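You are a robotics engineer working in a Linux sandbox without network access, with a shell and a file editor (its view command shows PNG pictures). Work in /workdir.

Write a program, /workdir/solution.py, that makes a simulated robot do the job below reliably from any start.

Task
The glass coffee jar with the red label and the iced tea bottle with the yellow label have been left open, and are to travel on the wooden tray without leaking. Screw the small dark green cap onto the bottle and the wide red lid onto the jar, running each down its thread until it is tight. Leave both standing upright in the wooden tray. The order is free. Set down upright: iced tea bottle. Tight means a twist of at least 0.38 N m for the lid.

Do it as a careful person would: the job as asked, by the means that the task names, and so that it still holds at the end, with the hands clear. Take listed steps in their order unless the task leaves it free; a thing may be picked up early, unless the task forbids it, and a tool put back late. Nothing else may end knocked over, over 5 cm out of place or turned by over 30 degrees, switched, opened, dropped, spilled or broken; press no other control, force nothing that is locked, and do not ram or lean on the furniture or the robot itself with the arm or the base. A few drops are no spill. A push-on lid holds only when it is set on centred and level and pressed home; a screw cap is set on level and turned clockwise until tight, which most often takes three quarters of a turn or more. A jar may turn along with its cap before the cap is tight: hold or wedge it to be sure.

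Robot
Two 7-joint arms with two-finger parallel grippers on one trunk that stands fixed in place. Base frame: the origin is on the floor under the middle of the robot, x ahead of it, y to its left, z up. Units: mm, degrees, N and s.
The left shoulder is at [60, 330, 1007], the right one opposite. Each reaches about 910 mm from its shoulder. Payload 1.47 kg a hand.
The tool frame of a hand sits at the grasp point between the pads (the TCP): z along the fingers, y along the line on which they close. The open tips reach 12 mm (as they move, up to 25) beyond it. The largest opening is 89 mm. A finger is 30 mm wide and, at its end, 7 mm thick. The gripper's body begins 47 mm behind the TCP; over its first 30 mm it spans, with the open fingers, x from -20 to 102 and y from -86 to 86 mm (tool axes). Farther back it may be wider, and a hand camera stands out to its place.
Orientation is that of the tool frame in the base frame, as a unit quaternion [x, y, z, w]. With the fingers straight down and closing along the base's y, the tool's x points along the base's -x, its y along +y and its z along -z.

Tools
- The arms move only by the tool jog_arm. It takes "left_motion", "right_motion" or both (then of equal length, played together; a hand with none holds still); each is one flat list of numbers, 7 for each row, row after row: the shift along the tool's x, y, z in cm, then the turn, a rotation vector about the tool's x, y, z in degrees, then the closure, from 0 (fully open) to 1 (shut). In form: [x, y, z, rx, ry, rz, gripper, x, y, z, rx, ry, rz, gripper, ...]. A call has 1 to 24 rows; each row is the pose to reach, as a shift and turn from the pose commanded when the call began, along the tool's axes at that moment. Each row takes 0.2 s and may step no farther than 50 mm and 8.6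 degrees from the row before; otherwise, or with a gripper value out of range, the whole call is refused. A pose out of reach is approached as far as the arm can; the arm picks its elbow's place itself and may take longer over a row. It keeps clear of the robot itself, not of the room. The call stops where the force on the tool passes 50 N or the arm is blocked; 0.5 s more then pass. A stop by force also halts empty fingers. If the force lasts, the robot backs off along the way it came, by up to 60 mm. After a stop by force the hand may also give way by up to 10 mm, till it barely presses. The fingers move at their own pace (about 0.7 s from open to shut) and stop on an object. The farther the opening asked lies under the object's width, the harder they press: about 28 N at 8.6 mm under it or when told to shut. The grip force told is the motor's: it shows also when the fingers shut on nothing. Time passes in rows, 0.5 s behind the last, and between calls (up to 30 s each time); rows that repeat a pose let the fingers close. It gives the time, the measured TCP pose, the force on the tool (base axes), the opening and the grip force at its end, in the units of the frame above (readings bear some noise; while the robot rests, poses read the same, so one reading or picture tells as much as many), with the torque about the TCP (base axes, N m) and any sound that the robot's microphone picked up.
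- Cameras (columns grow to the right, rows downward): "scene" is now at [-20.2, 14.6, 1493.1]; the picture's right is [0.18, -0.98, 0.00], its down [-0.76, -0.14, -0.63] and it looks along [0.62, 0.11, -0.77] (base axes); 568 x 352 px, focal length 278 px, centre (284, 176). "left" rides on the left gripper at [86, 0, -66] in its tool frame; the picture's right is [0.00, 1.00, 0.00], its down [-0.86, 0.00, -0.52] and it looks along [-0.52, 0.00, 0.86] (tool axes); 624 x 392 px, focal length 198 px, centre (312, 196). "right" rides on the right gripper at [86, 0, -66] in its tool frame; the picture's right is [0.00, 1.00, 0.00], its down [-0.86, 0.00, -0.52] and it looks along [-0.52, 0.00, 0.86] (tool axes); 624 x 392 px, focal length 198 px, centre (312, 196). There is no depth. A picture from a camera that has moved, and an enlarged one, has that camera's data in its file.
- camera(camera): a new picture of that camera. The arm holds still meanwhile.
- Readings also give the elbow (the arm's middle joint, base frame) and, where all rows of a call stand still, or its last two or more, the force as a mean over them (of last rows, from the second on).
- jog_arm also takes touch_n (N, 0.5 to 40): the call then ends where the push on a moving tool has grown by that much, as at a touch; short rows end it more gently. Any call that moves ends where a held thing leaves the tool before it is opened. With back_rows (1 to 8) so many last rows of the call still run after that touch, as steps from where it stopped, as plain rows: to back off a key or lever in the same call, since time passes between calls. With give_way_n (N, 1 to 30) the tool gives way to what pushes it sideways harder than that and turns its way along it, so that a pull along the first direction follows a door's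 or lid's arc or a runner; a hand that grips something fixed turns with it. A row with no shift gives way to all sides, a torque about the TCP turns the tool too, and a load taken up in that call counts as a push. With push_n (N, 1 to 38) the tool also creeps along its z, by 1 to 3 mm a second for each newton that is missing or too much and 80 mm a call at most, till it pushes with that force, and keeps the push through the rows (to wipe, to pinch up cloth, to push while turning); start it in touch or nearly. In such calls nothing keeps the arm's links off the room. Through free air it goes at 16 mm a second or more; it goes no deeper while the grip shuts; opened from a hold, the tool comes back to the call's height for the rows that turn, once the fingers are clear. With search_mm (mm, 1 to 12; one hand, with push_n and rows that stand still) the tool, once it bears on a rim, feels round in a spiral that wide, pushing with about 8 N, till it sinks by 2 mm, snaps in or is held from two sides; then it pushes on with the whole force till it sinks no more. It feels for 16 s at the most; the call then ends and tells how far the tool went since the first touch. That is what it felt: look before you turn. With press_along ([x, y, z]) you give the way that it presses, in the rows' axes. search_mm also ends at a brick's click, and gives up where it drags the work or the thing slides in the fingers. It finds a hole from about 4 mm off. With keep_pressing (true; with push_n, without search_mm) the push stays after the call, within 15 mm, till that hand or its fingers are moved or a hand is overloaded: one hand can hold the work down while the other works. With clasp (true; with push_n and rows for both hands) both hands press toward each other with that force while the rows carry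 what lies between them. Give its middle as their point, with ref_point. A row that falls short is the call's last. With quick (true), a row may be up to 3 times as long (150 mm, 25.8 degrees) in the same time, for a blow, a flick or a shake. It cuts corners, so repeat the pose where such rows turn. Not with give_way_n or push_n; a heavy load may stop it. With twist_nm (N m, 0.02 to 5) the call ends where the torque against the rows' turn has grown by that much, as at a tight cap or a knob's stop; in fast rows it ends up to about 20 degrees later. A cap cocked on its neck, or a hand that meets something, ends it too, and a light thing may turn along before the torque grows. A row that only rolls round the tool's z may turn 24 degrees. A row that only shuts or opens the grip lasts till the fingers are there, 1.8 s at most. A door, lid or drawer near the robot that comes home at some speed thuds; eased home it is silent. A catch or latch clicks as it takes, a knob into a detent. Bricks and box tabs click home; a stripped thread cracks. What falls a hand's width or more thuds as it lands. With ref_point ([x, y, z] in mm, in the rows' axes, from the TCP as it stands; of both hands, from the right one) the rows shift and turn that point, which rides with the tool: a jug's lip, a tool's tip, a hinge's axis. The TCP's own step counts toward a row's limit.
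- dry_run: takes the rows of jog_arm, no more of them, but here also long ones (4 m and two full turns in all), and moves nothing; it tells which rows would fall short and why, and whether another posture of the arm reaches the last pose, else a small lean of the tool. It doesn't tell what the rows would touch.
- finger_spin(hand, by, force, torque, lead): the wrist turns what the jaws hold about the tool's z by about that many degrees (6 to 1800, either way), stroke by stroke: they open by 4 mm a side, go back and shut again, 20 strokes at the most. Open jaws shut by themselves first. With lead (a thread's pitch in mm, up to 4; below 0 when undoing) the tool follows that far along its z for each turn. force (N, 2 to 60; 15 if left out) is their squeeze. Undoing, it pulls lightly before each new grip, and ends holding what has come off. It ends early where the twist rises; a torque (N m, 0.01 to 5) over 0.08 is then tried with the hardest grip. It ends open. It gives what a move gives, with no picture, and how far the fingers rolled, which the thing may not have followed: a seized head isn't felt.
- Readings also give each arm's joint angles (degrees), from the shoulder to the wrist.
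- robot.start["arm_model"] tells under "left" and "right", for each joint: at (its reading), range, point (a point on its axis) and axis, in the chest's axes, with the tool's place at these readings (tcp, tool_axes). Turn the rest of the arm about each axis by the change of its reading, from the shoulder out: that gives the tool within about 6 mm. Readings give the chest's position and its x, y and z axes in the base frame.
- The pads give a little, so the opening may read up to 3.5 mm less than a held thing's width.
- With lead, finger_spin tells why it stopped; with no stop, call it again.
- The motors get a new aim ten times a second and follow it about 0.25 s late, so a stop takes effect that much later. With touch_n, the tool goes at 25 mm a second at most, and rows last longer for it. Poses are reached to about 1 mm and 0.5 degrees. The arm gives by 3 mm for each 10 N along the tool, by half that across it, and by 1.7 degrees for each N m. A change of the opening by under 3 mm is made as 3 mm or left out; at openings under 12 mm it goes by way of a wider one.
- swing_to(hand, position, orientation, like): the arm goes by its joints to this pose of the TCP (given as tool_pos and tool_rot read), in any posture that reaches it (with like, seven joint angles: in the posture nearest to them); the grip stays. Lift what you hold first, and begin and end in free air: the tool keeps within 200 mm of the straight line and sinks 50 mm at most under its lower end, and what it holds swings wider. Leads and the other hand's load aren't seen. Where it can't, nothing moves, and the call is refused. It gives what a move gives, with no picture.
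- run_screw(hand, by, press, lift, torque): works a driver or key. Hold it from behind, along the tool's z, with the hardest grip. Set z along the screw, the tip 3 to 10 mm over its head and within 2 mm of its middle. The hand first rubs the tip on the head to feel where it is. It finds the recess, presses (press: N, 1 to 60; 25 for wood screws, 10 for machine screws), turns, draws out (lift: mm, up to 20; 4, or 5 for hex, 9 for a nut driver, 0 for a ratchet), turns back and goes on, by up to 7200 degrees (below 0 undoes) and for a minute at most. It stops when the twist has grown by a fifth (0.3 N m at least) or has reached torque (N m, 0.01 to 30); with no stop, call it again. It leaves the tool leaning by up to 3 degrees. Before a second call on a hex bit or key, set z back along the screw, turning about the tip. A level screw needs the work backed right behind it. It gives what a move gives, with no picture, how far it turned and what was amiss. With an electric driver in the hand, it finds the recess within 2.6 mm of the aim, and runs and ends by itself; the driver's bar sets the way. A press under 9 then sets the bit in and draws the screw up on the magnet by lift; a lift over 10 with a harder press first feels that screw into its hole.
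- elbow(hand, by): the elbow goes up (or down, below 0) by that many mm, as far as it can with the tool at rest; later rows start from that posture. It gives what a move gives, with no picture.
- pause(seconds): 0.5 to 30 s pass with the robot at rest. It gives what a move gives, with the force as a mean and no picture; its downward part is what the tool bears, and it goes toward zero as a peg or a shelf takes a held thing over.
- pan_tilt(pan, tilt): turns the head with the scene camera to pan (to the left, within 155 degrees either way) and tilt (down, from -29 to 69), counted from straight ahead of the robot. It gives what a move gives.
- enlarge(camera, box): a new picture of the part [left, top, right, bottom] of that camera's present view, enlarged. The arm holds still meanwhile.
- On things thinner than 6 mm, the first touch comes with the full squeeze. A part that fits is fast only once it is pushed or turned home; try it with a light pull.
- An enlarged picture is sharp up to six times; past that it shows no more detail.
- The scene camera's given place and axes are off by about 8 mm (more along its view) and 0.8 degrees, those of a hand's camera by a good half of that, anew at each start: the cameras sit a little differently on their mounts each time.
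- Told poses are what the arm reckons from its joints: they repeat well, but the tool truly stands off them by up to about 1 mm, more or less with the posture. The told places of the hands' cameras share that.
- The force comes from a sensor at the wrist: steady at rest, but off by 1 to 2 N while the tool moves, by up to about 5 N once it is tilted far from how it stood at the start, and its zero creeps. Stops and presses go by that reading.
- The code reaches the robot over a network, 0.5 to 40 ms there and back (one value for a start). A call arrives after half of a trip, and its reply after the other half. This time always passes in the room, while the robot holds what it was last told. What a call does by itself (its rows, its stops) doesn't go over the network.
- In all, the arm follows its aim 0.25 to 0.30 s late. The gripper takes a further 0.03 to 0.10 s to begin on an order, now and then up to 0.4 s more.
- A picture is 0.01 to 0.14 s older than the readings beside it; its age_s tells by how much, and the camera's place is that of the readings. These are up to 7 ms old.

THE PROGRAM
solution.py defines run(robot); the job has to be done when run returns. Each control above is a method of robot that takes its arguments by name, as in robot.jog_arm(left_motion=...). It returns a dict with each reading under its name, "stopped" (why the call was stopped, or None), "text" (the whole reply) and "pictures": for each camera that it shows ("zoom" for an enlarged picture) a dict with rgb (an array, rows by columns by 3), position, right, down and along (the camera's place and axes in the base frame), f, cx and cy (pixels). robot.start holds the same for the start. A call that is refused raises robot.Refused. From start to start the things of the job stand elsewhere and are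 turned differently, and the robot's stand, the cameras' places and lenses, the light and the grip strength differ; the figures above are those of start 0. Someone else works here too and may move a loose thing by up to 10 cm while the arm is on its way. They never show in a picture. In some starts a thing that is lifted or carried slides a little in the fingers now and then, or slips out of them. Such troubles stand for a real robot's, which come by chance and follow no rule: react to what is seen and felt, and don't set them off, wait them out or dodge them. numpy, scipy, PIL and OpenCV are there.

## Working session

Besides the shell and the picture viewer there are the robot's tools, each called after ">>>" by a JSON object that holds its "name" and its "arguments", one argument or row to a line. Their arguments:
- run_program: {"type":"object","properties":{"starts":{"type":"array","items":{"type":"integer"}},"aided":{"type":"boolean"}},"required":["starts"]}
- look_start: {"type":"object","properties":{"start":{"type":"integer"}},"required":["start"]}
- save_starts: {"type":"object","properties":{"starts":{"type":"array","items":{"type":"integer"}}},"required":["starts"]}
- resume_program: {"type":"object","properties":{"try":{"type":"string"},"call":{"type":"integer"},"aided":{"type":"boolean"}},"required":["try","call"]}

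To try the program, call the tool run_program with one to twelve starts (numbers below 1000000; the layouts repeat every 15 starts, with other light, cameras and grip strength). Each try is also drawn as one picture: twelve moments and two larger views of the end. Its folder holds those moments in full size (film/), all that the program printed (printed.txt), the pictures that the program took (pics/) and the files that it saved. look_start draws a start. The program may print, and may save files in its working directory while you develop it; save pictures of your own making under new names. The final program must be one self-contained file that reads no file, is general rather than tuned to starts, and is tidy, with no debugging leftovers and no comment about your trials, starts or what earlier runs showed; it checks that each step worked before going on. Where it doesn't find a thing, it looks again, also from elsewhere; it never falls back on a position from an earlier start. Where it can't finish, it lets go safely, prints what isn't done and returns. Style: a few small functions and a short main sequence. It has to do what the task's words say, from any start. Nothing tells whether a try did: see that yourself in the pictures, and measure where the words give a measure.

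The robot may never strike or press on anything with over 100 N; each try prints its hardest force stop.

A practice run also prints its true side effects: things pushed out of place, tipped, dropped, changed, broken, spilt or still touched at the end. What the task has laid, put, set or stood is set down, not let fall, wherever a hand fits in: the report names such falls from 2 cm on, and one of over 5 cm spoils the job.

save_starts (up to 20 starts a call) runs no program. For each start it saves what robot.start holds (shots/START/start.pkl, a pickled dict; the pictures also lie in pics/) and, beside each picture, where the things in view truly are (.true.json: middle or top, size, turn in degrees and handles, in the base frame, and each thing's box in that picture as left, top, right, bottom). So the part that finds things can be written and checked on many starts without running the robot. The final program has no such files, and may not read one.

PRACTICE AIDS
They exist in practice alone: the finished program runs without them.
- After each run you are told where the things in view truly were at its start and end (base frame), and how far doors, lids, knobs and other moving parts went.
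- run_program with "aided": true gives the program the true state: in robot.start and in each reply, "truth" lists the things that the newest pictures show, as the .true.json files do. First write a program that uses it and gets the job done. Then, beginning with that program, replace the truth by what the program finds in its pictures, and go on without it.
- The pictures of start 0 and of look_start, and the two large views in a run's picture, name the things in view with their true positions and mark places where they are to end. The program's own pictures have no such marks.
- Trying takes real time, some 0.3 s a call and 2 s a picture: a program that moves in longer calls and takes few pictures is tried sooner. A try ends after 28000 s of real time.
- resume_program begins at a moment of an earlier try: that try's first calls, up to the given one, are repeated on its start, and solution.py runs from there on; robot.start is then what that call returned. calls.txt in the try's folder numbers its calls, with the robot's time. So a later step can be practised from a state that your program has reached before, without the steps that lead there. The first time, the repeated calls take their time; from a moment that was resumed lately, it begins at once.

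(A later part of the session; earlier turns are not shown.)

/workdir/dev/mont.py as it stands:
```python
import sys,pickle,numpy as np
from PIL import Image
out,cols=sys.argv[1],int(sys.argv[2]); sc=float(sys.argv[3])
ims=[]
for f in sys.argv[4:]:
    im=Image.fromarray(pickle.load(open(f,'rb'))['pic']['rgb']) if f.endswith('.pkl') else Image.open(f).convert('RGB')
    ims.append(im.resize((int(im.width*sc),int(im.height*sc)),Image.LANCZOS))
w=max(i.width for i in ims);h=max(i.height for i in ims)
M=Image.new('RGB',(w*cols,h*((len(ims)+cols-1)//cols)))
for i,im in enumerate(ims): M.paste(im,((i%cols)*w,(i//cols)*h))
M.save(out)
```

```bash
cd /workdir; n=$(grep -n ">> put_back" runs/023_start122/log.txt | head -1 | cut -d: -f1); sed -n "$((n)),$((n+14))p" runs/023_start122/log.txt | sed 's/ q \[.*\]//' | cut -c1-130; echo ...; awk '/>> pick_cap/{n++} n>=3' runs/023_start122/log.txt | sed 's/ q \[.*\]//' | grep -v "obstacles\|FIND iced\|FIND coffee" | cut -c1-140 | head -42; python dev/mont.py v.png 2 1 runs/023_start122/d01[2-9]*approach* runs/023_start122/d01[2-9]*survey*
```

```text
>> put_back
#34 t=53.7 jog r 10  [ 613.5 -216.6 1171.5] F [0.  0.3 0. ] T 0.01 gap 40.3 27.5  
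#35 t=59.7 jog r 23 {'touch_n': 3} [ 636.6 -211.4 1105.1] F [ 0.   0.1 -0.1] T 0.01 gap 40.3 28.4  
#36 t=64.9 jog r 23 {'touch_n': 3} [ 657.8 -209.1 1041.6] F [-0.2  0.1  0. ] T 0.0 gap 40.3 27.6  
#37 t=69.8 jog r 22 {'touch_n': 3} [ 678.7 -203.2  979. ] F [-0.2  0.1  0. ] T 0.0 gap 40.3 28.5  
#38 t=71.3 jog r 22 {'touch_n': 3} [ 681.9 -204.4  971.5] F [0.  0.1 0.1] T 0.01 gap 40.3 28.2  STOP
#39 t=72.4 jog r 20 {'touch_n': 3} [ 681.9 -204.3  971.5] F [-0.2  0.   0.4] T 0.01 gap 40.3 27.9  STOP
#40 t=73.6 jog r 1  [ 681.6 -204.2  971. ] F [-0.3  0.2  0.1] T 0.0 gap 64.4 0.0  
>> clear_up
#41 t=74.4 jog r 1  [ 681.6 -204.2  971.1] F [-0.1  0.2  0.2] T 0.01 gap 64.4 0.2  
#42 t=76.1 jog r 6  [ 600.2 -220.3 1190.6] F [ 0.2  0.  -0.6] T 0.0 gap 64.4 0.0  
#43 t=79.0 jog r 7  [ 401.1 -379.8 1251.4] F [-0.3 -0.3  0.8] T 0.02 gap 64.4 0.1  
#44 t=80.9 swi r 0 {'hand': 'right'} [ 400.2 -379.9 1250.3] F [-0.5 -0.2  0.6] T 0.01 gap 64.4 0.1  
>> pick_cap
#45 picture d008 scene survey
...
>> pick_cap
#70 picture d012 scene survey
   FIND green cap [ 721.1 -198.6  900. ] q=0.43  
#72 t=136.9 jog r 1  [ 400.1 -379.8 1250.3] F [-0.9  0.   0.8] T -0.01 gap 64.4 0.1  
#73 t=139.6 jog r 8  [ 616.6 -219.  1169.8] F [-0.1  0.1 -0.9] T -0.01 gap 64.4 0.1  
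#74 picture d014 right approach_cap
   FIND green cap [ 715.6 -188.9  900. ] q=0.46  shift [-5.5  9.6  0. ]
#75 t=140.6 jog r 1  [ 614.3 -210.7 1170.4] F [-0.3 -0.1  0.1] T 0.0 gap 64.4 0.0  
#76 t=150.2 jog r 23 {'touch_n': 6} [ 715.8 -190.   969.7] F [-0.4 -0.1  0.1] T -0.01 gap 64.4 0.0  
#77 picture d015 right approach_cap
   FIND green cap [ 702.6 -193.5  900. ] q=0.36  shift [-13.   -4.5   0. ]
!! pick_cap Trouble('the green cap is not where it was')
>> clear_up
#78 t=151.2 jog r 1  [ 715.8 -189.9  970. ] F [-0.3  0.   0. ] T 0.0 gap 64.4 0.0  
#79 t=153.4 jog r 7  [ 598.3 -214.8 1190.7] F [-0.1 -0.5 -0.2] T -0.01 gap 64.4 0.0  
#80 t=156.3 jog r 7  [ 400.2 -379.3 1250.5] F [-0.9 -0.2  0.7] T 0.01 gap 64.4 0.1  
#81 t=157.9 swi r 0 {'hand': 'right'} [ 400.1 -380.4 1250.5] F [-1.1 -0.3  0.7] T 0.0 gap 64.4 0.0  
>> pick_cap
#82 picture d016 scene survey
   FIND green cap [ 720.4 -199.3  900. ] q=0.42  
#84 t=159.3 jog r 1  [ 400.2 -380.3 1250.3] F [-1.  -0.3  0.6] T 0.01 gap 64.4 0.1  
#85 t=162.3 jog r 8  [ 615.9 -218.8 1170.1] F [-0.3  0.1 -0.1] T 0.0 gap 64.4 0.0  
#86 picture d018 right approach_cap
   FIND green cap [ 716.3 -189.   900. ] q=0.44  shift [-4.2 10.3  0. ]
#87 t=164.1 jog r 1  [ 614.9 -211.  1168.9] F [-0.6  0.3 -0.2] T -0.01 gap 64.4 0.0  
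#88 t=173.7 jog r 23 {'touch_n': 6} [ 715.7 -188.2  970.8] F [-0.6  0.3 -0.3] T -0.01 gap 64.4 0.0  
#89 picture d019 right approach_cap
   FIND green cap [ 707.5 -191.2  900. ] q=0.31  shift [-8.7 -2.2  0. ]
#90 t=174.7 jog r 1  [ 707.4 -192.   958.8] F [-0.3  0.2 -0.3] T -0.01 gap 64.4 0.0  
#91 t=175.4 jog r 1  [ 707.  -190.7  960.3] F [-0.7  0.2 -0.2] T -0.01 gap 64.4 0.2  
#92 t=176.2 jog r 1  [ 708.6 -190.5  960.5] F [-0.7  0.  -0.4] T 0.0 gap 64.4 0.1  
#93 t=177.0 jog r 1  [ 707.  -192.3  960.4] F [-0.4  0.3 -0.3] T -0.01 gap 64.4 0.1  
#94 t=179.0 jog r 4 {'touch_n': 6} [ 707.8 -190.9  929.4] F [-1.3  0.   4.2] T 0.02 gap 64.7 0.5  
#95 t=179.7 jog r 1  [ 707.9 -191.   929.3] F [-0.9 -0.4  6.9] T 0.0 gap 65.3 0.9  
#96 t=180.5 jog r 1  [ 707.9 -191.   929.2] F [-1.9 -0.5  9.2] T 0.01 gap 65.7 2.8  
#97 t=181.3 jog r 1  [ 707.9 -191.3  929. ] F [-2.6  0.1 11.6] T -0.03 gap 66.0 3.2  
#98 t=182.9 jog r 1  [ 707.4 -190.1  929.6] F [-1.4  1.6 15.1] T 0.01 gap 62.7 5.7  
#99 t=184.8 jog r 1  [ 707.5 -188.3  933.6] F [-5.6  2.2 19.8] T -0.08 gap 40.3 27.2  
>> right_cap
#100 t=185.6 jog r 1  [ 705.9 -192.3  934.2] F [-0.4  0.2 -0.7] T 0.01 gap 40.3 26.7  
#101 t=189.6 jog r 17  [ 429.5 -359.3  935.1] F [1.2 1.8 0.4] T -0.05 gap 40.3 26.4  
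>> put_back
```

View /workdir/v.png

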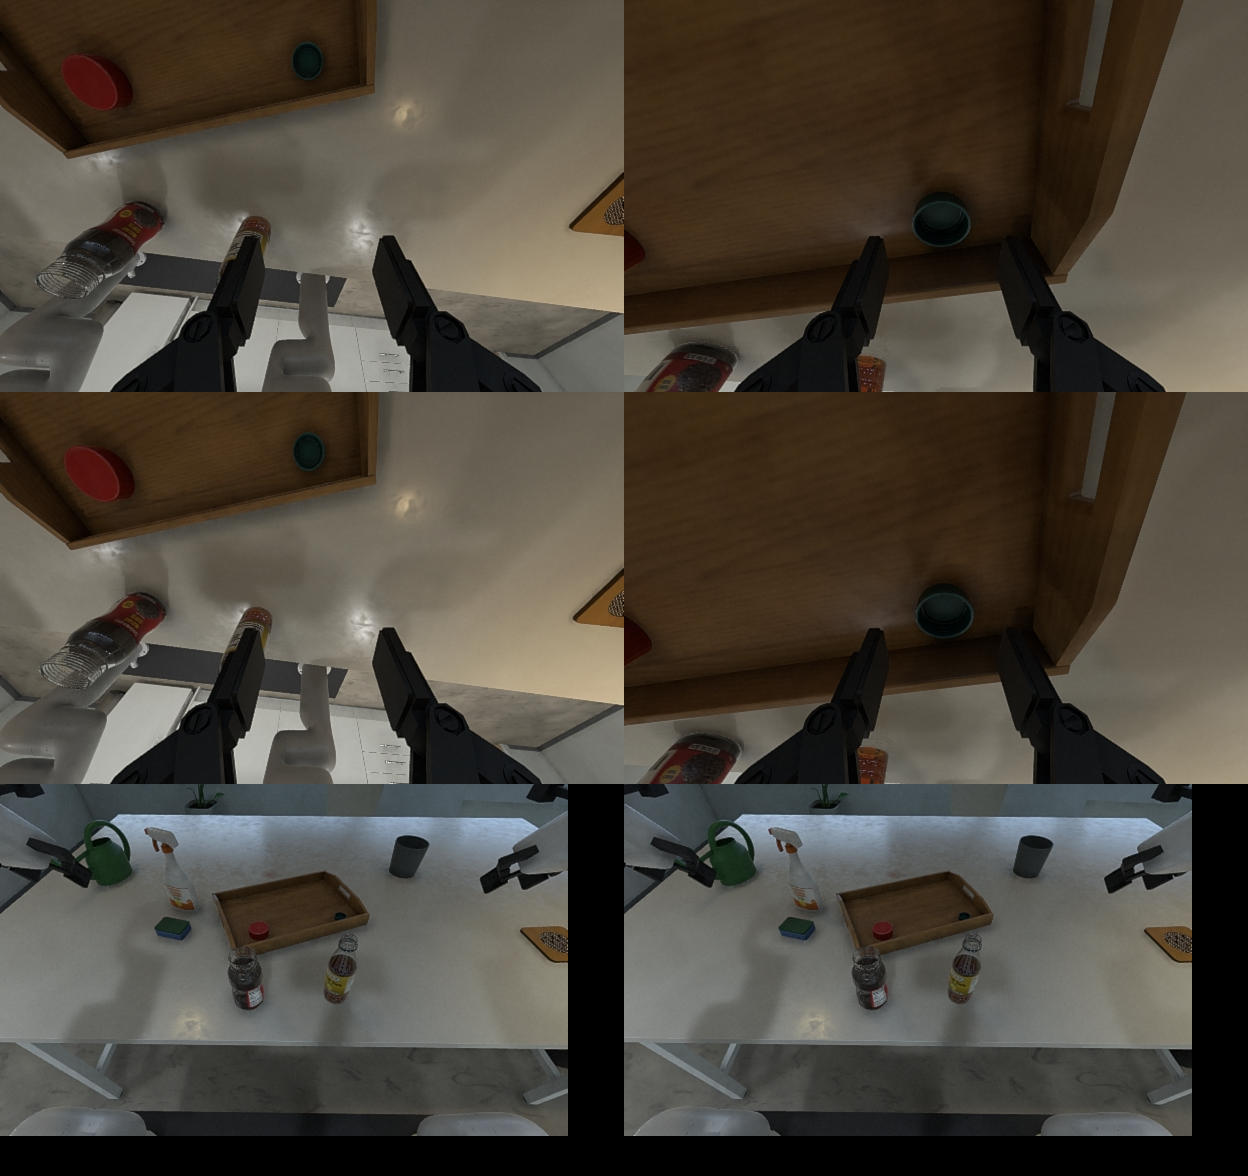

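```bash
cd /workdir && cat dev/main.py | sed -n 1,420p
```

```text
"""Screw the caps onto the iced tea bottle and the coffee jar, then stand both in the tray.

One hand holds a vessel from the side while the other sets the cap on and turns it tight;
that hand then carries the vessel to the tray. Units: mm, degrees, N and N m.
"""
from collections import namedtuple
from dataclasses import dataclass

import cv2
import numpy as np
from scipy.spatial.transform import Rotation

UP = np.array([0., 0., 1.])
TABLE = 900.
WORK_AREA = (570, 0), (300, 520, 0)  # middle and half extent
CLEAR = 270.                         # height at which a hand passes above the vessels
HOLD_HEIGHT = 98.
TRAY_SIZE = np.array([460., 310.])
TRAY_FLOOR, TRAY_WALL = 9., 45.
CARRY_HEIGHT = 76.                   # of a carried vessel's foot: just over the tray's handles
OPEN = 89.
ARM_LENGTH, WRIST_OFFSET, HAND_LENGTH = 640., 76., 247.
REACH = 780.                         # from the shoulder, for a hand that carries a vessel
FINGER = (15, 51.8, -7), (15, 51.8, 11), (15, 44.5, 11), (-15, 44.5, 11), (-15, 44.5, -25)
PITCH = 4.
TIGHT = .43                          # the twist asked for, with a margin for the sensor

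# profile: (height, radius) from the foot up. rings: heights of label edges.
# patches: (colour, from height, to height, share that rules the thing out, share that fits).
# least: the lowest score that counts as seeing it.
Shape = namedtuple('Shape', 'name radius height profile rings patches least')
CAP = Shape('green cap', 20.5, 15., [(0, 19.8), (14, 19.5)], [], [('green', 2, 14, .2, .7)], .2)
LID = Shape('red lid', 33., 26., [(0, 32.6), (24, 31.7)], [], [('red', 2, 24, .3, .8)], .26)
BOTTLE = Shape('iced tea bottle', 33., 207.,
               [(2, 29), (12, 32.8), (115, 32.8), (130, 31), (175, 17.8), (202, 17.3)],
               [52.5, 116.5], [('yellow', 30, 110, 0, .05), ('dark', 110, 125, .1, .4)], .4)
JAR = Shape('coffee jar', 40., 167.,
            [(4, 37.5), (12, 39.7), (42, 39.7), (62, 36), (88, 40), (110, 39.3), (120, 36.5),
             (132, 30.5), (162.5, 29.8)],
            [], [('dark', 70, 115, .5, .9), ('yellow', 30, 110, .2, .05)], .22)
Tray = namedtuple('Tray', 'middle yaw')


class Trouble(Exception):
    """A step did not work."""


class Lost(Trouble):
    """A thing shows in no view."""


def need(condition, complaint):
    if not condition:
        raise Trouble(complaint)


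def retry(tries, step, *arguments):
    """Run a step until it works."""
    for _ in range(tries - 1):
        try:
            return step(*arguments)
        except Trouble as trouble:
            print(f'{trouble}; trying again')
    return step(*arguments)


# ---------------------------------------------------------------- geometry

def heading(azimuth):
    return np.array([np.cos(np.radians(azimuth)), np.sin(np.radians(azimuth)), 0.])


def yawed(azimuth):
    """Rows: the directions ahead, left and up of something turned to this azimuth."""
    return np.array([heading(azimuth), heading(azimuth + 90), UP])


def aim(azimuth, tilt):
    """The orientation of a hand that points along the azimuth and dips by tilt, camera on top."""
    ahead = Rotation.from_matrix([[0, 0, 1], [0, -1, 0], [1, 0, 0]])
    return Rotation.from_euler('ZY', [azimuth, tilt], degrees=True) * ahead


def level(point, height):
    """The point at a given height over the table."""
    return np.array([point[0], point[1], TABLE + height])


def apart(a, b):
    return np.linalg.norm((a - b)[..., :2], axis=-1)


def grid(middles, span, step):
    """Points within the span round each middle."""
    axes = np.meshgrid(*(np.arange(-s, s + step / 2, step) for s in span), indexing='ij')
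    return (np.reshape(middles, (-1, 1, 3)) + np.stack(axes, -1).reshape(-1, 3)).reshape(-1, 3)


def spread(corners, count):
    """Evenly spaced points along a polyline."""
    corners = np.array(corners, float)
    run = np.r_[0, np.cumsum(np.linalg.norm(np.diff(corners, axis=0), axis=1))]
    return np.stack([np.interp(np.linspace(0, run[-1], count), run, c) for c in corners.T], -1)


def room(discs, place, azimuth, obstacles):
    """The least gap between obstacles and a hand made of mirrored (ahead, aside, radius) discs."""
    gaps = [apart(place + [ahead, side * aside, 0] @ yawed(azimuth), foot) - radius - shape.radius
            for ahead, aside, radius in discs for side in (1, -1) for shape, foot in obstacles]
    return min(gaps, default=np.inf)


# ---------------------------------------------------------------- seeing

class View:
    """A picture, white-balanced on the table, with the camera that took it."""

    def __init__(self, picture, shift=0):
        self.eye = np.array(picture['position']) + shift
        self.axes = np.array([picture['right'], picture['down'], picture['along']])
        self.focal, self.centre = picture['f'], np.array([picture['cx'], picture['cy']]) - .5
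        rgb = cv2.GaussianBlur(picture['rgb'].astype(np.float32), (0, 0), .7)
        rgb /= np.median(rgb, (0, 1)) + .01
        r, g, b = np.log(rgb + .08).transpose(2, 0, 1)
        red, blue, light = r - g, b - g, (r + g + b) / 3
        self.image = np.dstack([rgb, 1.5 * red])
        self.masks = {'green': (red < -.1) & (red + blue < -.06) & (blue > -.18) & (light < 0),
                      'red': red + np.minimum(blue, 0) > .25,
                      'yellow': (blue < -.3) & (red > -.05) & (red < .08 - .15 * blue),
                      'wood': (red > .07) & (red < .45) & (red - blue > .15) & (light < -.15),
                      'dark': (light < -.3) & (blue > -.25)}

    def project(self, points):
        local = (points - self.eye) @ self.axes.T
        return self.centre + self.focal * local[..., :2] / np.maximum(local[..., 2:], 1)

    @staticmethod
    def sample(image, pixels):
        parts = np.array_split(pixels.astype(np.float32), len(pixels) // 30000 + 1)
        return np.concatenate([cv2.remap(image, part, None, cv2.INTER_LINEAR,
                                         borderMode=cv2.BORDER_REPLICATE) for part in parts])

    def shows(self, colour, points):
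        return self.sample(self.masks[colour].astype(np.float32), self.project(points))

    def edge(self, lines, reach, calm=0.):
        """How well each line in space lies on an edge; calm asks for a plain outer side."""
        pixels = self.project(lines)
        normal = np.diff(pixels, axis=1)[..., ::-1] * [-1, 1]
        length = np.linalg.norm(normal, axis=-1) + 1e-9
        middle, out = (pixels[:, 1:] + pixels[:, :-1]) / 2, normal * reach / length[..., None]

        def contrast(near, far):
            a, b = (self.sample(self.image, middle + k * out) for k in (near, far))
            return 1 - .7 / (abs(a - b).sum(-1) + .7)
        score = contrast(-1, 1) - (calm * contrast(3, 5) if calm else 0)
        return (score * length).sum(1) / length.sum(1)


def outlines(view, profile, feet, count=40):
    """Silhouettes of an upright round thing at each foot: near arc, side, far arc, side."""
    height, radius = spread(profile, count).T
    x, y, z = (view.eye - feet).T[..., None]
    side = (radius + np.gradient(radius, height) * (z - height)) / (np.hypot(x, y) + 1e-9)
    side, sweep = np.arccos(side.clip(-1, 1)), np.linspace(-1, 1, count)
    angle = np.arctan2(y, x) + np.hstack(
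        [side[:, :1] * sweep, side, np.pi + (np.pi - side[:, -1:]) * sweep, -side[:, ::-1]])
    height, radius = (np.r_[[v[0]] * count, v, [v[-1]] * count, v[::-1]] for v in (height, radius))
    parts = np.broadcast_arrays(radius * np.cos(angle), radius * np.sin(angle), height)
    return feet[:, None] + np.stack(parts, -1)


def colouring(view, shape, feet):
    """For each foot, from 0 to 1, whether the thing's colours show where they should."""
    k, score = np.arange(40), np.ones(len(feet))
    radius = .8 * shape.radius * np.sqrt(k * .37 % 1)
    for colour, low, high, wrong, right in shape.patches:
        inside = np.c_[radius * np.cos(k * 2.4), radius * np.sin(k * 2.4), np.linspace(low, high, 40)]
        share = view.shows(colour, feet[:, None] + inside).mean(1)
        score *= np.clip((share - wrong) / (right - wrong), 0, 1)
    return score


def likeness(view, shape, feet, reach):
    """For each foot, how well the picture matches the thing's outline and colours."""
    score = view.edge(outlines(view, shape.profile, feet), reach, calm=.7)
    for height in shape.rings:
        ring = outlines(view, [(height, shape.radius), (height + 1, shape.radius)], feet)
        score += .35 * view.edge(ring[:, :ring.shape[1] // 4], reach)
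    return score * colouring(view, shape, feet)


def find(view, shape, guess, span=(120, 120, 0), avoid=()):
    """The foot of the thing within the span round the guess, or None if it does not show."""
    step = 2 * np.linalg.norm(guess - view.eye) / view.focal
    feet = grid(guess, span, step)
    feet = feet[colouring(view, shape, feet) >= .5]
    for _, place in avoid:
        feet = feet[apart(feet, place) > 130]
    if not len(feet):
        return None
    for reach, keep in (2.5, 60), (1.2, 6), (1, 1):
        score = likeness(view, shape, feet, reach)
        best = feet[np.argsort(-score)[:keep]]
        feet, step = grid(best, np.sign(span) * step, step / 3), step / 3
    return best[0] if score.max() > shape.least else None


def confirm(view, shape, foot, within):
    """The thing's exact foot in a closer view, provided that it is still about there."""
    seen = find(view, shape, foot)
    need(seen is not None and apart(seen, foot) < within, f'the {shape.name} is not where it was')
    return seen


def upturned(view, cap, foot):
    """Whether a cap lies open side up: its far inner wall is then much darker than its outside."""
    x, y, _ = view.eye - foot
    arc = np.array([heading(np.degrees(np.arctan2(y, x)) + a) for a in range(-40, 41, 5)])

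    def brightness(radius, heights):
        wall = np.array([foot + radius * cap.radius * arc + h * cap.height * UP for h in heights])
        return np.median(view.sample(view.image, view.project(wall))[..., :3], (0, 1)).max() + .02
    return brightness(-.9, (.2, .35, .5)) < .63 * brightness(1, (.3, .5, .7))


def find_tray(view, step=5., band=35.):
    """The tray, from the part of the table that looks wooden at both foot and rim height."""
    x, y = np.meshgrid(np.arange(350, 1250, step), np.arange(-550, 550, step))
    wood = np.minimum(*(view.shows('wood', np.dstack([x, y, np.full_like(x, TABLE + height)]))
                        for height in (0, TRAY_WALL)))
    offsets = np.dstack(np.meshgrid(*[np.arange(-320, 321, step)] * 2))
    tray, best = None, .4
    for yaw in range(0, 180, 3):
        beyond = (abs(offsets @ yawed(yaw)[:2, :2].T) - TRAY_SIZE / 2).max(-1)
        weight = np.select([beyond < -band, beyond < 0, beyond < band], [.2, 1, -1])
        score = cv2.filter2D(wood, -1, weight / weight.clip(0).sum(), borderType=cv2.BORDER_CONSTANT)
        if score.max() > best:
            at, best = score.argmax(), score.max()
            tray = Tray(level((x.flat[at], y.flat[at]), TRAY_FLOOR), yaw)
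    return tray


def camera_shift(view, tcp, orientation):
    """How far a hand's camera is off its told place (tool axes), judged by the open fingers."""
    fingers = [(spread(FINGER, 50) * [1, side, 1])[::side] for side in (1, -1)]
    shift, to_base = np.zeros(3), orientation.as_matrix().T
    for span, step, reach in (18, 1.5, 2.5), (2.4, .4, 1), (.3, .1, 1):
        shifts = grid(shift, [span] * 3, step)
        score = sum(view.edge(tcp + (f - shifts[:, None]) @ to_base, reach) for f in fingers) / 2
        shift = shifts[score.argmax()]
    return shift if score.max() > .45 else None


# ---------------------------------------------------------------- the robot

class Hand:
    """One arm. Its orientation is kept as an unwrapped azimuth and a tilt (see aim)."""

    def __init__(self, robot, name, readings):
        self.robot, self.name, self.readings = robot, name, readings
        self.side = 1 if name == 'left' else -1
        self.shoulder = np.array([60., 330. * self.side, 1007.])
        self.parked = [400, 380 * self.side, 1250], -10 * self.side, 60
        self.ready = [480, 100 * self.side, 1250], -20 * self.side, 0
        self.azimuth, self.tilt = -180. * self.side, 90.
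        self.opening, self.sideways, self.shift = OPEN, False, np.zeros(3)

    def read(self, what):
        return np.array(self.readings[f'{self.name}_{what}'])

    @property
    def place(self):
        return self.read('tool_pos')

    @property
    def orientation(self):
        return Rotation.from_quat(self.read('tool_rot'))

    def bearing(self, point):
        x, y, _ = point - self.shoulder
        return np.degrees(np.arctan2(y, x))

    def holds(self, shape):
        return self.opening == 0 and abs(self.read('finger_gap') - 2 * shape.radius + 1) < 5

    def command(self, control, **arguments):
        """Call a control. Returns whether it stopped early at a touch or twist, as asked."""
        try:
            self.readings.update(control(**arguments))
        except self.robot.Refused as refusal:
            raise Trouble(f'{self.name} arm: {refusal}') from None
        x, y, z = self.orientation.as_matrix().T
        self.azimuth += (np.degrees(np.arctan2(y[0], -y[1])) - self.azimuth + 180) % 360 - 180
        self.tilt = np.degrees(np.arctan2(-z[2], x[2]))
        stopped, asked = self.readings['stopped'], {'touch_n', 'push_n'} & set(arguments)
        need(not stopped or asked and 'left the tool' not in stopped, f'{self.name} arm: {stopped}')
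        return bool(stopped)

    def jog(self, rows, **options):
        """Play rows of (shift in mm, turn) in the tool's axes."""
        closure = 1 - self.opening / OPEN
        motion = [float(v) for row in rows for v in (*np.divide(row[:3], 10), *row[3:], closure)]
        return self.command(self.robot.jog_arm, **{f'{self.name}_motion': motion}, **options)

    def move(self, place, azimuth=None, tilt=None, step=40., slack=10., **options):
        """Go straight to a pose. Returns True where touch_n, if given, ended the move."""
        start = np.r_[self.place, self.azimuth, self.tilt]
        goal = np.r_[place, self.azimuth if azimuth is None else azimuth,
                     5 * round(self.tilt / 5) if tilt is None else tilt]
        way = goal - start
        count = int(max(np.linalg.norm(way[:3]) / step, np.linalg.norm(way[3:]) / 6.5)) + 1
        for poses in np.array_split(np.linspace(start, goal, count + 1)[1:], (count + 23) // 24):
            back = self.orientation.inv()
            if self.jog([np.r_[back.apply(pose[:3] - self.place),
                               (back * aim(*pose[3:])).as_rotvec(degrees=True)]
                         for pose in poses], **options):
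                return True
            need(np.linalg.norm(self.place - poses[-1, :3]) < slack, f'the {self.name} arm fell short')
        return False

    def creep(self, place):
        """Go to a place slowly, minding a touch."""
        need(not self.move(place, step=10, touch_n=6), f'the {self.name} hand met something')

    def settle(self, place, azimuth=None):
        """Go to a pose exactly."""
        for _ in range(4):
            self.move(place, azimuth)
            if np.linalg.norm(self.place - place) < .6:
                return

    def lower(self, place):
        """Go down toward a place until something firm stops the hand."""
        for _ in range(5):
            before = self.place[2]
            if not self.move(place, step=3, touch_n=3) or before - self.place[2] < 1:
                return

    def grip(self, opening):
        self.opening = min(opening, OPEN)
        self.jog([np.zeros(6)])

    def seize(self, shape):
        self.grip(0)
        need(self.holds(shape), f'the fingers missed the {shape.name}')

    def look(self):
        picture = self.robot.camera(camera=self.name)['pictures'][self.name]
        return View(picture, self.orientation.apply(self.shift))

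    def calibrate(self):
        for tilt in 60, 45, 30:
            self.move(self.place, tilt=tilt)
            shift = camera_shift(self.look(), self.place, self.orientation)
            if shift is not None:
                self.shift = shift
                return
        raise Trouble(f'the {self.name} camera does not show the fingers')

    def swing(self, place, azimuth, tilt, posture):
        retry(5, lambda: self.command(self.robot.swing_to, hand=self.name, position=place,
                                      orientation=aim(azimuth, tilt).as_quat().tolist(), like=posture))
        self.sideways = tilt == 0

    def turn_sideways(self):
        """Take the posture in which the hand reaches a vessel level."""
        self.swing(*self.ready, [36, -24, 4, 127, -121, 23, 125])

    def over(self, place, height=CLEAR, tilt=90):
        """The point at a height over a place, or as near to it as a hand reaches pointing down."""
        wrist = TABLE + height + HAND_LENGTH - self.shoulder[2]
        reach = WRIST_OFFSET + np.sqrt(ARM_LENGTH ** 2 - wrist ** 2) if tilt == 90 else np.inf
        beyond = max(apart(place, self.shoulder) - reach, 0)
        return level(place, height) - beyond * heading(self.bearing(place))

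    def rise(self, height=CLEAR):
        tilt = min(5 * round(self.tilt / 5), 90)
        if self.place[2] < TABLE + height - 5:
            self.move(self.over(self.place, height, tilt), tilt=tilt, slack=60)

    def park(self):
        """Rise and go to the side, out of the head camera's view and the other arm's way."""
        self.rise()
        self.move(*(self.ready if self.sideways else self.parked))
        self.swing(*self.parked, [20, -35, -10, 100, 0, 70, 0])


@dataclass(eq=False)
class Job:
    vessel: Shape
    cap: Shape
    seat: float            # height of the cap's rim when it is set on
    home: float            # and when it is run down
    twist: float           # to which it is tightened
    top: Hand
    holder: Hand
    origin: tuple = ()     # the pose in which the top hand took what it holds
    way_out: tuple = ()    # the place from which the holder came down
    on_neck: bool = False  # the cap was brought over the neck and may lie there
    capped: bool = False
    tight: bool = False
    stowed: bool = False

    @property
    def opening(self):
        return min(2 * self.cap.radius + 24, OPEN)

    @property
    def grasp_depth(self):
        """The TCP's height over the cap's rim when the fingertips end just above that rim."""
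        return np.sqrt(55 ** 2 - (self.cap.radius - 9) ** 2) - 27

    @property
    def outline(self):
        """The vessel as it now is, without the colours: from near, the glass pales them."""
        profile = self.vessel.profile
        if self.on_neck:
            profile = profile[:-1] + [(self.home + h, r) for h, r in self.cap.profile]
        return self.vessel._replace(profile=profile, patches=[], least=.15)
```

```bash
cd /workdir && cat dev/main.py | sed -n 420,900p
```

```text
        return self.vessel._replace(profile=profile, patches=[], least=.15)


class Bench:
    """The robot's two hands, its head camera and the two vessels to be dealt with."""

    def __init__(self, robot):
        self.robot, readings = robot, dict(robot.start)
        self.hands = left, right = Hand(robot, 'left', readings), Hand(robot, 'right', readings)
        self.jobs = (Job(BOTTLE, CAP, seat=194.5, home=191.5, twist=.47, top=right, holder=left),
                     Job(JAR, LID, seat=143.6, home=141., twist=.6, top=left, holder=right))

    def prepare(self):
        self.robot.pan_tilt(pan=0, tilt=48)
        for hand in self.hands:
            hand.move([330, 300 * hand.side, 1270])
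            hand.park()
            hand.calibrate()

    def look(self):
        return View(self.robot.camera(camera='scene')['pictures']['scene'])

    def survey(self, name, search):
        """Search the head camera's picture; failing that, look from elsewhere with the hands."""
        found = search(self.look())
        for hand in self.hands:
            if found is None and hand.opening:
                for x, y in (450, 200), (600, 200), (450, 0):
                    if found is None:
                        hand.move([x, y * hand.side, 1280], -20 * hand.side, 45)
                        found = search(hand.look())
                hand.park()
        if found is None:
            raise Lost(f'the {name} is nowhere to be seen')
        return found

    def sight(self, view, job):
        """Where a view shows a vessel, or None. A closed one is told by its cap."""
        middle, span = WORK_AREA
        if job.capped:
            rim = find(view, job.cap, level(middle, job.home + TRAY_FLOOR / 2), span)
            return None if rim is None else level(rim, 0)
        closed = self.vessels(view, [other for other in self.jobs if other.capped])
        return find(view, job.vessel, level(middle, 0), span, avoid=closed)

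    def vessels(self, view, jobs):
        """(shape, place) of those of the vessels that show in a view."""
        found = [(job.vessel, self.sight(view, job)) for job in jobs]
        return [(shape, place) for shape, place in found if place is not None]

    def obstacles(self, but=None):
        return self.vessels(self.look(), [job for job in self.jobs if job is not but])

    def locate_vessel(self, job):
        return self.survey(job.vessel.name, lambda view: self.sight(view, job))

    def locate_cap(self, cap):
        middle, span = WORK_AREA
        return self.survey(cap.name, lambda view: find(view, cap, level(middle, 0), span))


# ---------------------------------------------------------------- closing a vessel

def approach_cap(job, foot, azimuth):
    """Come down over the lying cap. Returns its exact foot and whether it lies upside down."""
    hand = job.top
    hand.move(hand.over(foot), azimuth, 90)
    foot = confirm(hand.look(), job.cap, foot, 45)
    hand.move(hand.over(foot))
    hand.creep(level(foot, 70))
    view = hand.look()
    foot = confirm(view, job.cap, foot, 10)
    return foot, upturned(view, job.cap, foot)


def turn_over(job, foot, azimuth):
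    """Right an upturned cap in two quarter turns, standing it on its edge in between."""
    hand, cap = job.top, job.cap
    flat, on_edge, lifted = cap.height / 2, cap.radius, cap.radius + 20

    def grasp(corner, tilt, behind):
        """The cap's middle in the tool's axes when a pad's lowest corner is just off the table."""
        return [corner, 0, job.grasp_depth - 3] + aim(0, tilt).inv().apply([-behind, 0, flat - 2.5])

    def pose(middle, height, tilt):
        return level(foot, height) - aim(azimuth, tilt).apply(middle), azimuth, tilt

    first, second = grasp(-15, 30, 2), grasp(15, 120, 8)
    hand.move(*pose(first, flat + 45, 30))
    for middle, start, end in (first, flat, on_edge), (second, on_edge, flat):
        job.origin = pose(middle, start, 30)
        hand.move(*pose(middle, start + 8, 30))
        hand.creep(job.origin[0])
        hand.seize(cap)
        hand.move(*pose(middle, lifted, 30))
        hand.move(*pose(middle, lifted, 120))
        hand.lower(pose(middle, end - 3, 120)[0])
        hand.grip(2 * cap.radius + 12)
    hand.move(level(foot, 90), tilt=90)


def take_cap(job, foot, azimuth):
    """Grip the cap where it lies, on the table or on the floor of the tray."""
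    hand, grasp = job.top, level(foot, job.grasp_depth)
    hand.settle(level(grasp, 60))
    if hand.move(grasp, step=10, touch_n=6):
        need(hand.place[2] < grasp[2] + TRAY_FLOOR + 3, f'the {hand.name} hand met something')
        grasp[2] = hand.place[2] + 3
    hand.settle(grasp)
    job.origin = grasp, azimuth, 90
    hand.seize(job.cap)


def right_cap(job, vessels):
    """Lay the upturned cap in the hand down where there is room, and turn it over."""
    hand, azimuth = job.top, -50 * job.top.side
    spots = grid(level((430, 400 * hand.side), 0), (0, 100, 0), 20)
    merit = 3 * np.minimum(passing(spots, spots, vessels), 190) - apart(spots, hand.place)
    spot = spots[merit.argmax()]
    clear = passing(hand.place, spot[None], vessels)[0] > 60
    hand.rise(job.grasp_depth + 25 if clear else CLEAR)
    hand.move(level(spot, hand.place[2] - TABLE), step=20)
    job.origin = level(spot, job.grasp_depth), azimuth, 90
    put_back(job)
    hand.rise()
    foot, still_upturned = approach_cap(job, spot, azimuth)
    if still_upturned:
        turn_over(job, foot, azimuth)


def pick_cap(bench, job):
    """Take the cap from above and wait with it at the side."""
    hand, cap = job.top, job.cap
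    discs = (0, 20, 36), (0, job.opening / 2 + 30, 12), (60, 0, 10), (95, 0, 18)
    foot, vessels = bench.locate_cap(cap), bench.obstacles()
    straight = hand.bearing(foot)
    azimuth = max(straight + np.arange(-150, 151, 10),
                  key=lambda a: min(room(discs, foot, a, vessels), 45) - .03 * abs(a - straight))
    hand.grip(job.opening)
    foot, wrong_way_up = approach_cap(job, foot, azimuth)
    take_cap(job, foot, azimuth)
    if wrong_way_up:
        right_cap(job, vessels)
        raise Trouble(f'the {cap.name} lay upside down')
    hand.rise()
    hand.move([480, 400 * hand.side, TABLE + CLEAR], 0)


def side_azimuth(hand, foot, obstacles):
    """The direction from which to reach a vessel: past the other one, with the elbow still bent."""
    outline = (0, 52, 14), (-30, 62, 14), (-60, 74, 14), (-85, 25, 38), (-130, 20, 38), (-180, 10, 45)
    discs = [(ahead - back, aside, radius) for back in (0, 50, 100) for ahead, aside, radius in outline]

    def merit(slant):
        azimuth = hand.bearing(foot) + hand.side * slant
        overreach = max(apart(foot - 347 * heading(azimuth), hand.shoulder) - 555, 0)
        return min(room(discs, foot, azimuth, obstacles), 18) - .25 * abs(slant - 35) - overreach
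    return hand.bearing(foot) + hand.side * max(range(15, 76, 5), key=merit)


def hold_vessel(bench, job):
    """Grip the standing vessel level, with its axis at the TCP."""
    hand = job.holder
    release_vessel(job)
    foot = bench.locate_vessel(job)
    azimuth = side_azimuth(hand, foot, bench.obstacles(but=job))
    ahead = heading(azimuth)
    hand.grip(OPEN)
    hand.turn_sideways()
    hand.move(level(foot, CLEAR) - 100 * ahead, azimuth, 20)
    foot = confirm(hand.look(), job.outline, foot, 45)
    job.way_out = level(foot, CLEAR) - 100 * ahead
    hand.move(job.way_out, azimuth, 0)
    for back in 100, 55:
        hand.creep(level(foot, HOLD_HEIGHT) - back * ahead)
        foot = confirm(hand.look(), job.outline, foot, 12)
    hand.settle(level(foot, HOLD_HEIGHT) - 55 * ahead, azimuth)
    hand.creep(level(foot, HOLD_HEIGHT))
    hand.settle(level(foot, HOLD_HEIGHT))
    hand.seize(job.vessel)


def release_vessel(job):
    hand = job.holder
    if hand.sideways:
        hand.grip(OPEN)
        if hand.place[2] < TABLE + HOLD_HEIGHT + 5:
            hand.move(hand.place - apart(hand.place, job.way_out) * heading(hand.azimuth), step=20)
        hand.park()


def bring_cap(job, azimuth):
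    """Hold the cap at the neck. Returns the way from the TCP to the middle of its rim."""
    hand, cap, neck = job.top, job.cap, job.holder.place
    job.on_neck = True
    hand.move(hand.over(neck), azimuth, 90)
    if hand.holds(cap):
        rim = find(hand.look(), cap, hand.place - job.grasp_depth * UP, (12, 12, 12))
        need(rim is not None, f'the {cap.name} sits badly in the fingers')
        offset = rim - hand.place
        hand.settle(level(neck, job.vessel.height + 4) - offset)
        return offset
    hand.grip(job.opening)
    rim = find(hand.look(), cap, level(neck, job.seat + 8), (15, 15, 15))
    job.on_neck = rim is not None
    need(job.on_neck, f'the {cap.name} is not on the {job.vessel.name}')
    hand.creep(rim + job.grasp_depth * UP)
    hand.seize(cap)
    return -job.grasp_depth * UP


def seat_cap(job, offset):
    """Lower the cap over the neck, feeling for it if need be. Returns the middle of its rim."""
    hand, seat = job.top, level(job.holder.place, job.seat) - offset
    hand.lower(seat - 6 * UP)
    for width in 5, 9:
        if hand.place[2] > seat[2] + 4:
            hand.jog([np.zeros(6)] * 2, push_n=8, search_mm=width)
    need(hand.holds(job.cap) and abs(hand.place[2] - seat[2]) < 4.5, f'the {job.cap.name} does not seat')
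    return hand.place + offset


def regrip(job, rim, azimuth):
    """Take a new grip on the seated cap. Returns the twist that the empty hand reads."""
    hand = job.top
    hand.grip(2 * job.cap.radius + 12)
    hand.settle(rim + job.grasp_depth * UP, azimuth)
    zero = hand.read('wrist_torque')[2]
    hand.seize(job.cap)
    return zero


def run_down(job, rim, azimuth):
    """Turn the cap clockwise in brisk strokes until it drags. Returns where its rim then is."""
    for _ in range(8):
        regrip(job, rim, azimuth)
        drags = job.top.jog([(0, 0, 0, 0, 0, a) for a in range(4, 81, 4)], push_n=5, twist_nm=.15)
        rim = level(rim, max(rim[2] - TABLE - PITCH * (azimuth - job.top.azimuth) / 360, job.home))
        if drags:
            return rim
    raise Trouble(f'the {job.cap.name} turns without catching')


def tighten(job, rim, azimuth, step=1.):
    """Turn on in small steps, reading the twist at rest. Returns whether the cap got tight."""
    for _ in range(4):
        zero, twist = regrip(job, rim, azimuth), 0
        while twist < job.twist and azimuth - job.top.azimuth < 70:
            job.top.jog([(0, 0, PITCH * step / 360, 0, 0, step)] * 3)
            twist = max(twist, job.top.read('wrist_torque')[2] - zero)
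        if twist > TIGHT:
            return True
    return False


def close(bench, job):
    """Screw the cap on. The hands keep their hold."""
    if not job.on_neck:
        pick_cap(bench, job)
    retry(3, hold_vessel, bench, job)
    azimuth = job.holder.azimuth + 40
    rim = seat_cap(job, retry(2, bring_cap, job, azimuth))
    job.tight = tighten(job, run_down(job, rim, azimuth), azimuth)


# ---------------------------------------------------------------- into the tray

def passing(start, ends, obstacles):
    """For the straight way to each end, the least distance to the side of an obstacle."""
    ways = np.linspace(start, ends, 30)
    return np.min([np.full(len(ends), 200)]
                  + [apart(ways, foot).min(0) - shape.radius for shape, foot in obstacles], 0)


def tray_spot(tray, hand, start, obstacles):
    """A place on the tray's floor toward the hand's own side, clear of the walls and obstacles."""
    spots = tray.middle + grid((0, 0, 0), (130, 60, 0), 10) @ yawed(tray.yaw)
    reach = apart(spots, hand.shoulder)
    merit = (np.interp(passing(spots, spots, obstacles), (0, 85, 115), (-2000, -60, 0))
             + 3 * np.minimum(passing(start, spots, obstacles), 70)
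             + .4 * hand.side * spots[:, 1] - reach - 5 * np.maximum(reach - REACH, 0))
    return spots[merit.argmax()]


def stands_in(tray, place, margin):
    return (abs(yawed(tray.yaw) @ (place - tray.middle))[:2] < TRAY_SIZE / 2 - margin).all()


def carrying(job, foot):
    """The slanting pose in which the hand holds the cap of the vessel at this foot."""
    azimuth = job.top.bearing(foot)
    return foot + (job.home + job.cap.height / 2 + 4) * UP - 4 * heading(azimuth), azimuth, 45


def take_vessel(job, foot):
    """Grip the closed vessel by its cap and feel its weight. Returns where it stood."""
    hand, rim = job.top, job.home * UP
    hand.grip(job.opening)
    for above, within in (110, 45), (50, 10):
        hand.move(*carrying(job, foot + above * UP - 50 * heading(hand.bearing(foot))))
        foot = confirm(hand.look(), job.cap, foot + rim, within) - rim
    job.origin = carrying(job, foot)
    hand.creep(job.origin[0])
    empty = hand.read('contact_force')[2]
    hand.seize(job.cap)
    hand.move(hand.place + 15 * UP)
    if empty - hand.read('contact_force')[2] < 2:  # no weight: the grip slid or the cap is loose
        hand.move(hand.place + 20 * UP)
        job.capped = empty - hand.read('contact_force')[2] > 2
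        raise Trouble(f'the {job.vessel.name} did not come along')
    return foot


def bring_over(job, foot, tray, others):
    """Hold the vessel over a free spot of the tray, watching the tray. Returns that spot."""
    hand, height = job.top, CARRY_HEIGHT
    hand.move(*carrying(job, level(foot, height)), step=25)
    for _ in range(4):
        tray = find_tray(hand.look()) or tray
        if stands_in(tray, foot, 70):
            return level(foot, TRAY_FLOOR)
        spot = tray_spot(tray, hand, foot, others)
        if passing(foot, spot[None], others)[0] < job.vessel.radius + 20:
            height = others[0][0].height + TRAY_FLOOR + 20
            hand.move(*carrying(job, level(foot, height)), step=25)
        hand.move(*carrying(job, level(spot, height)), step=25)
        foot = spot
    raise Trouble('the tray does not stay in place')


def carry(bench, job, rough, tray):
    """Lift the closed vessel by its cap and stand it in the tray."""
    others = bench.obstacles(but=job)
    job.top, job.holder = sorted((job.top, job.holder), key=lambda hand: max(
        apart(tray_spot(tray, hand, rough, others), hand.shoulder), REACH + 40))
    hand, foot = job.top, take_vessel(job, rough)
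    spot = bring_over(job, foot, tray, [(shape, place + foot - rough) for shape, place in others])
    down = carrying(job, spot)[0]
    hand.lower(down - 12 * UP)
    need(hand.place[2] < down[2] + 22, f'the {job.vessel.name} does not reach the floor of the tray')
    hand.grip(job.opening)
    hand.move(hand.place + 60 * UP - 40 * heading(hand.azimuth), step=20)
    confirm(hand.look(), job.cap, spot + job.home * UP, 15)


# ---------------------------------------------------------------- the job

def put_back(job):
    """Return what the top hand holds to where it came from."""
    hand, (place, azimuth, tilt) = job.top, job.origin
    hand.move(hand.over(place, hand.place[2] - TABLE, tilt), azimuth, tilt, step=25)
    hand.lower(place - 10 * UP)
    hand.grip(job.opening)


def clear_up(job):
    """Let go safely and park both hands. A light pull first tells whether the cap is fast."""
    top, holder = job.top, job.holder
    if top.holds(job.cap) and holder.holds(job.vessel):
        job.capped = top.move(top.place + 24 * UP, step=2, touch_n=4)
        if job.capped:
            top.grip(job.opening)
    if top.holds(job.cap):
        top.rise(CLEAR + 20)
        if holder.sideways:
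            top.park()
            job.on_neck = False
            release_vessel(job)
        put_back(job)
    top.grip(job.opening)
    top.rise(CLEAR + 20)
    top.park()
    release_vessel(job)


def next_step(bench, job):
    """Close the vessel, or carry it, or see that it already stands in the tray."""
    if not (job.capped and job.tight):
        return close(bench, job)
    foot, tray = bench.locate_vessel(job), bench.survey('tray', find_tray)
    job.stowed = stands_in(tray, foot, 10)
    if not job.stowed:
        carry(bench, job, foot, tray)


def finish(bench, job):
    job.stowed = False
    for _ in range(16):
        try:
            next_step(bench, job)
        except Lost as lost:
            return print(lost)
        except Trouble as trouble:
            print(f'{job.vessel.name}: {trouble}')
        finally:
            retry(3, clear_up, job)
        if job.stowed:
            return


def run(robot):
    bench = Bench(robot)
    try:
        bench.prepare()
        for job in bench.jobs * 2:  # the second round looks whether the first one's work holds
            finish(bench, job)
    except Trouble as trouble:
        print(trouble)
    for job in bench.jobs:
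        print(f'{job.vessel.name}:', 'tight,' if job.capped and job.tight else 'NOT closed tight,',
              'in the tray' if job.stowed else 'NOT in the tray')
```

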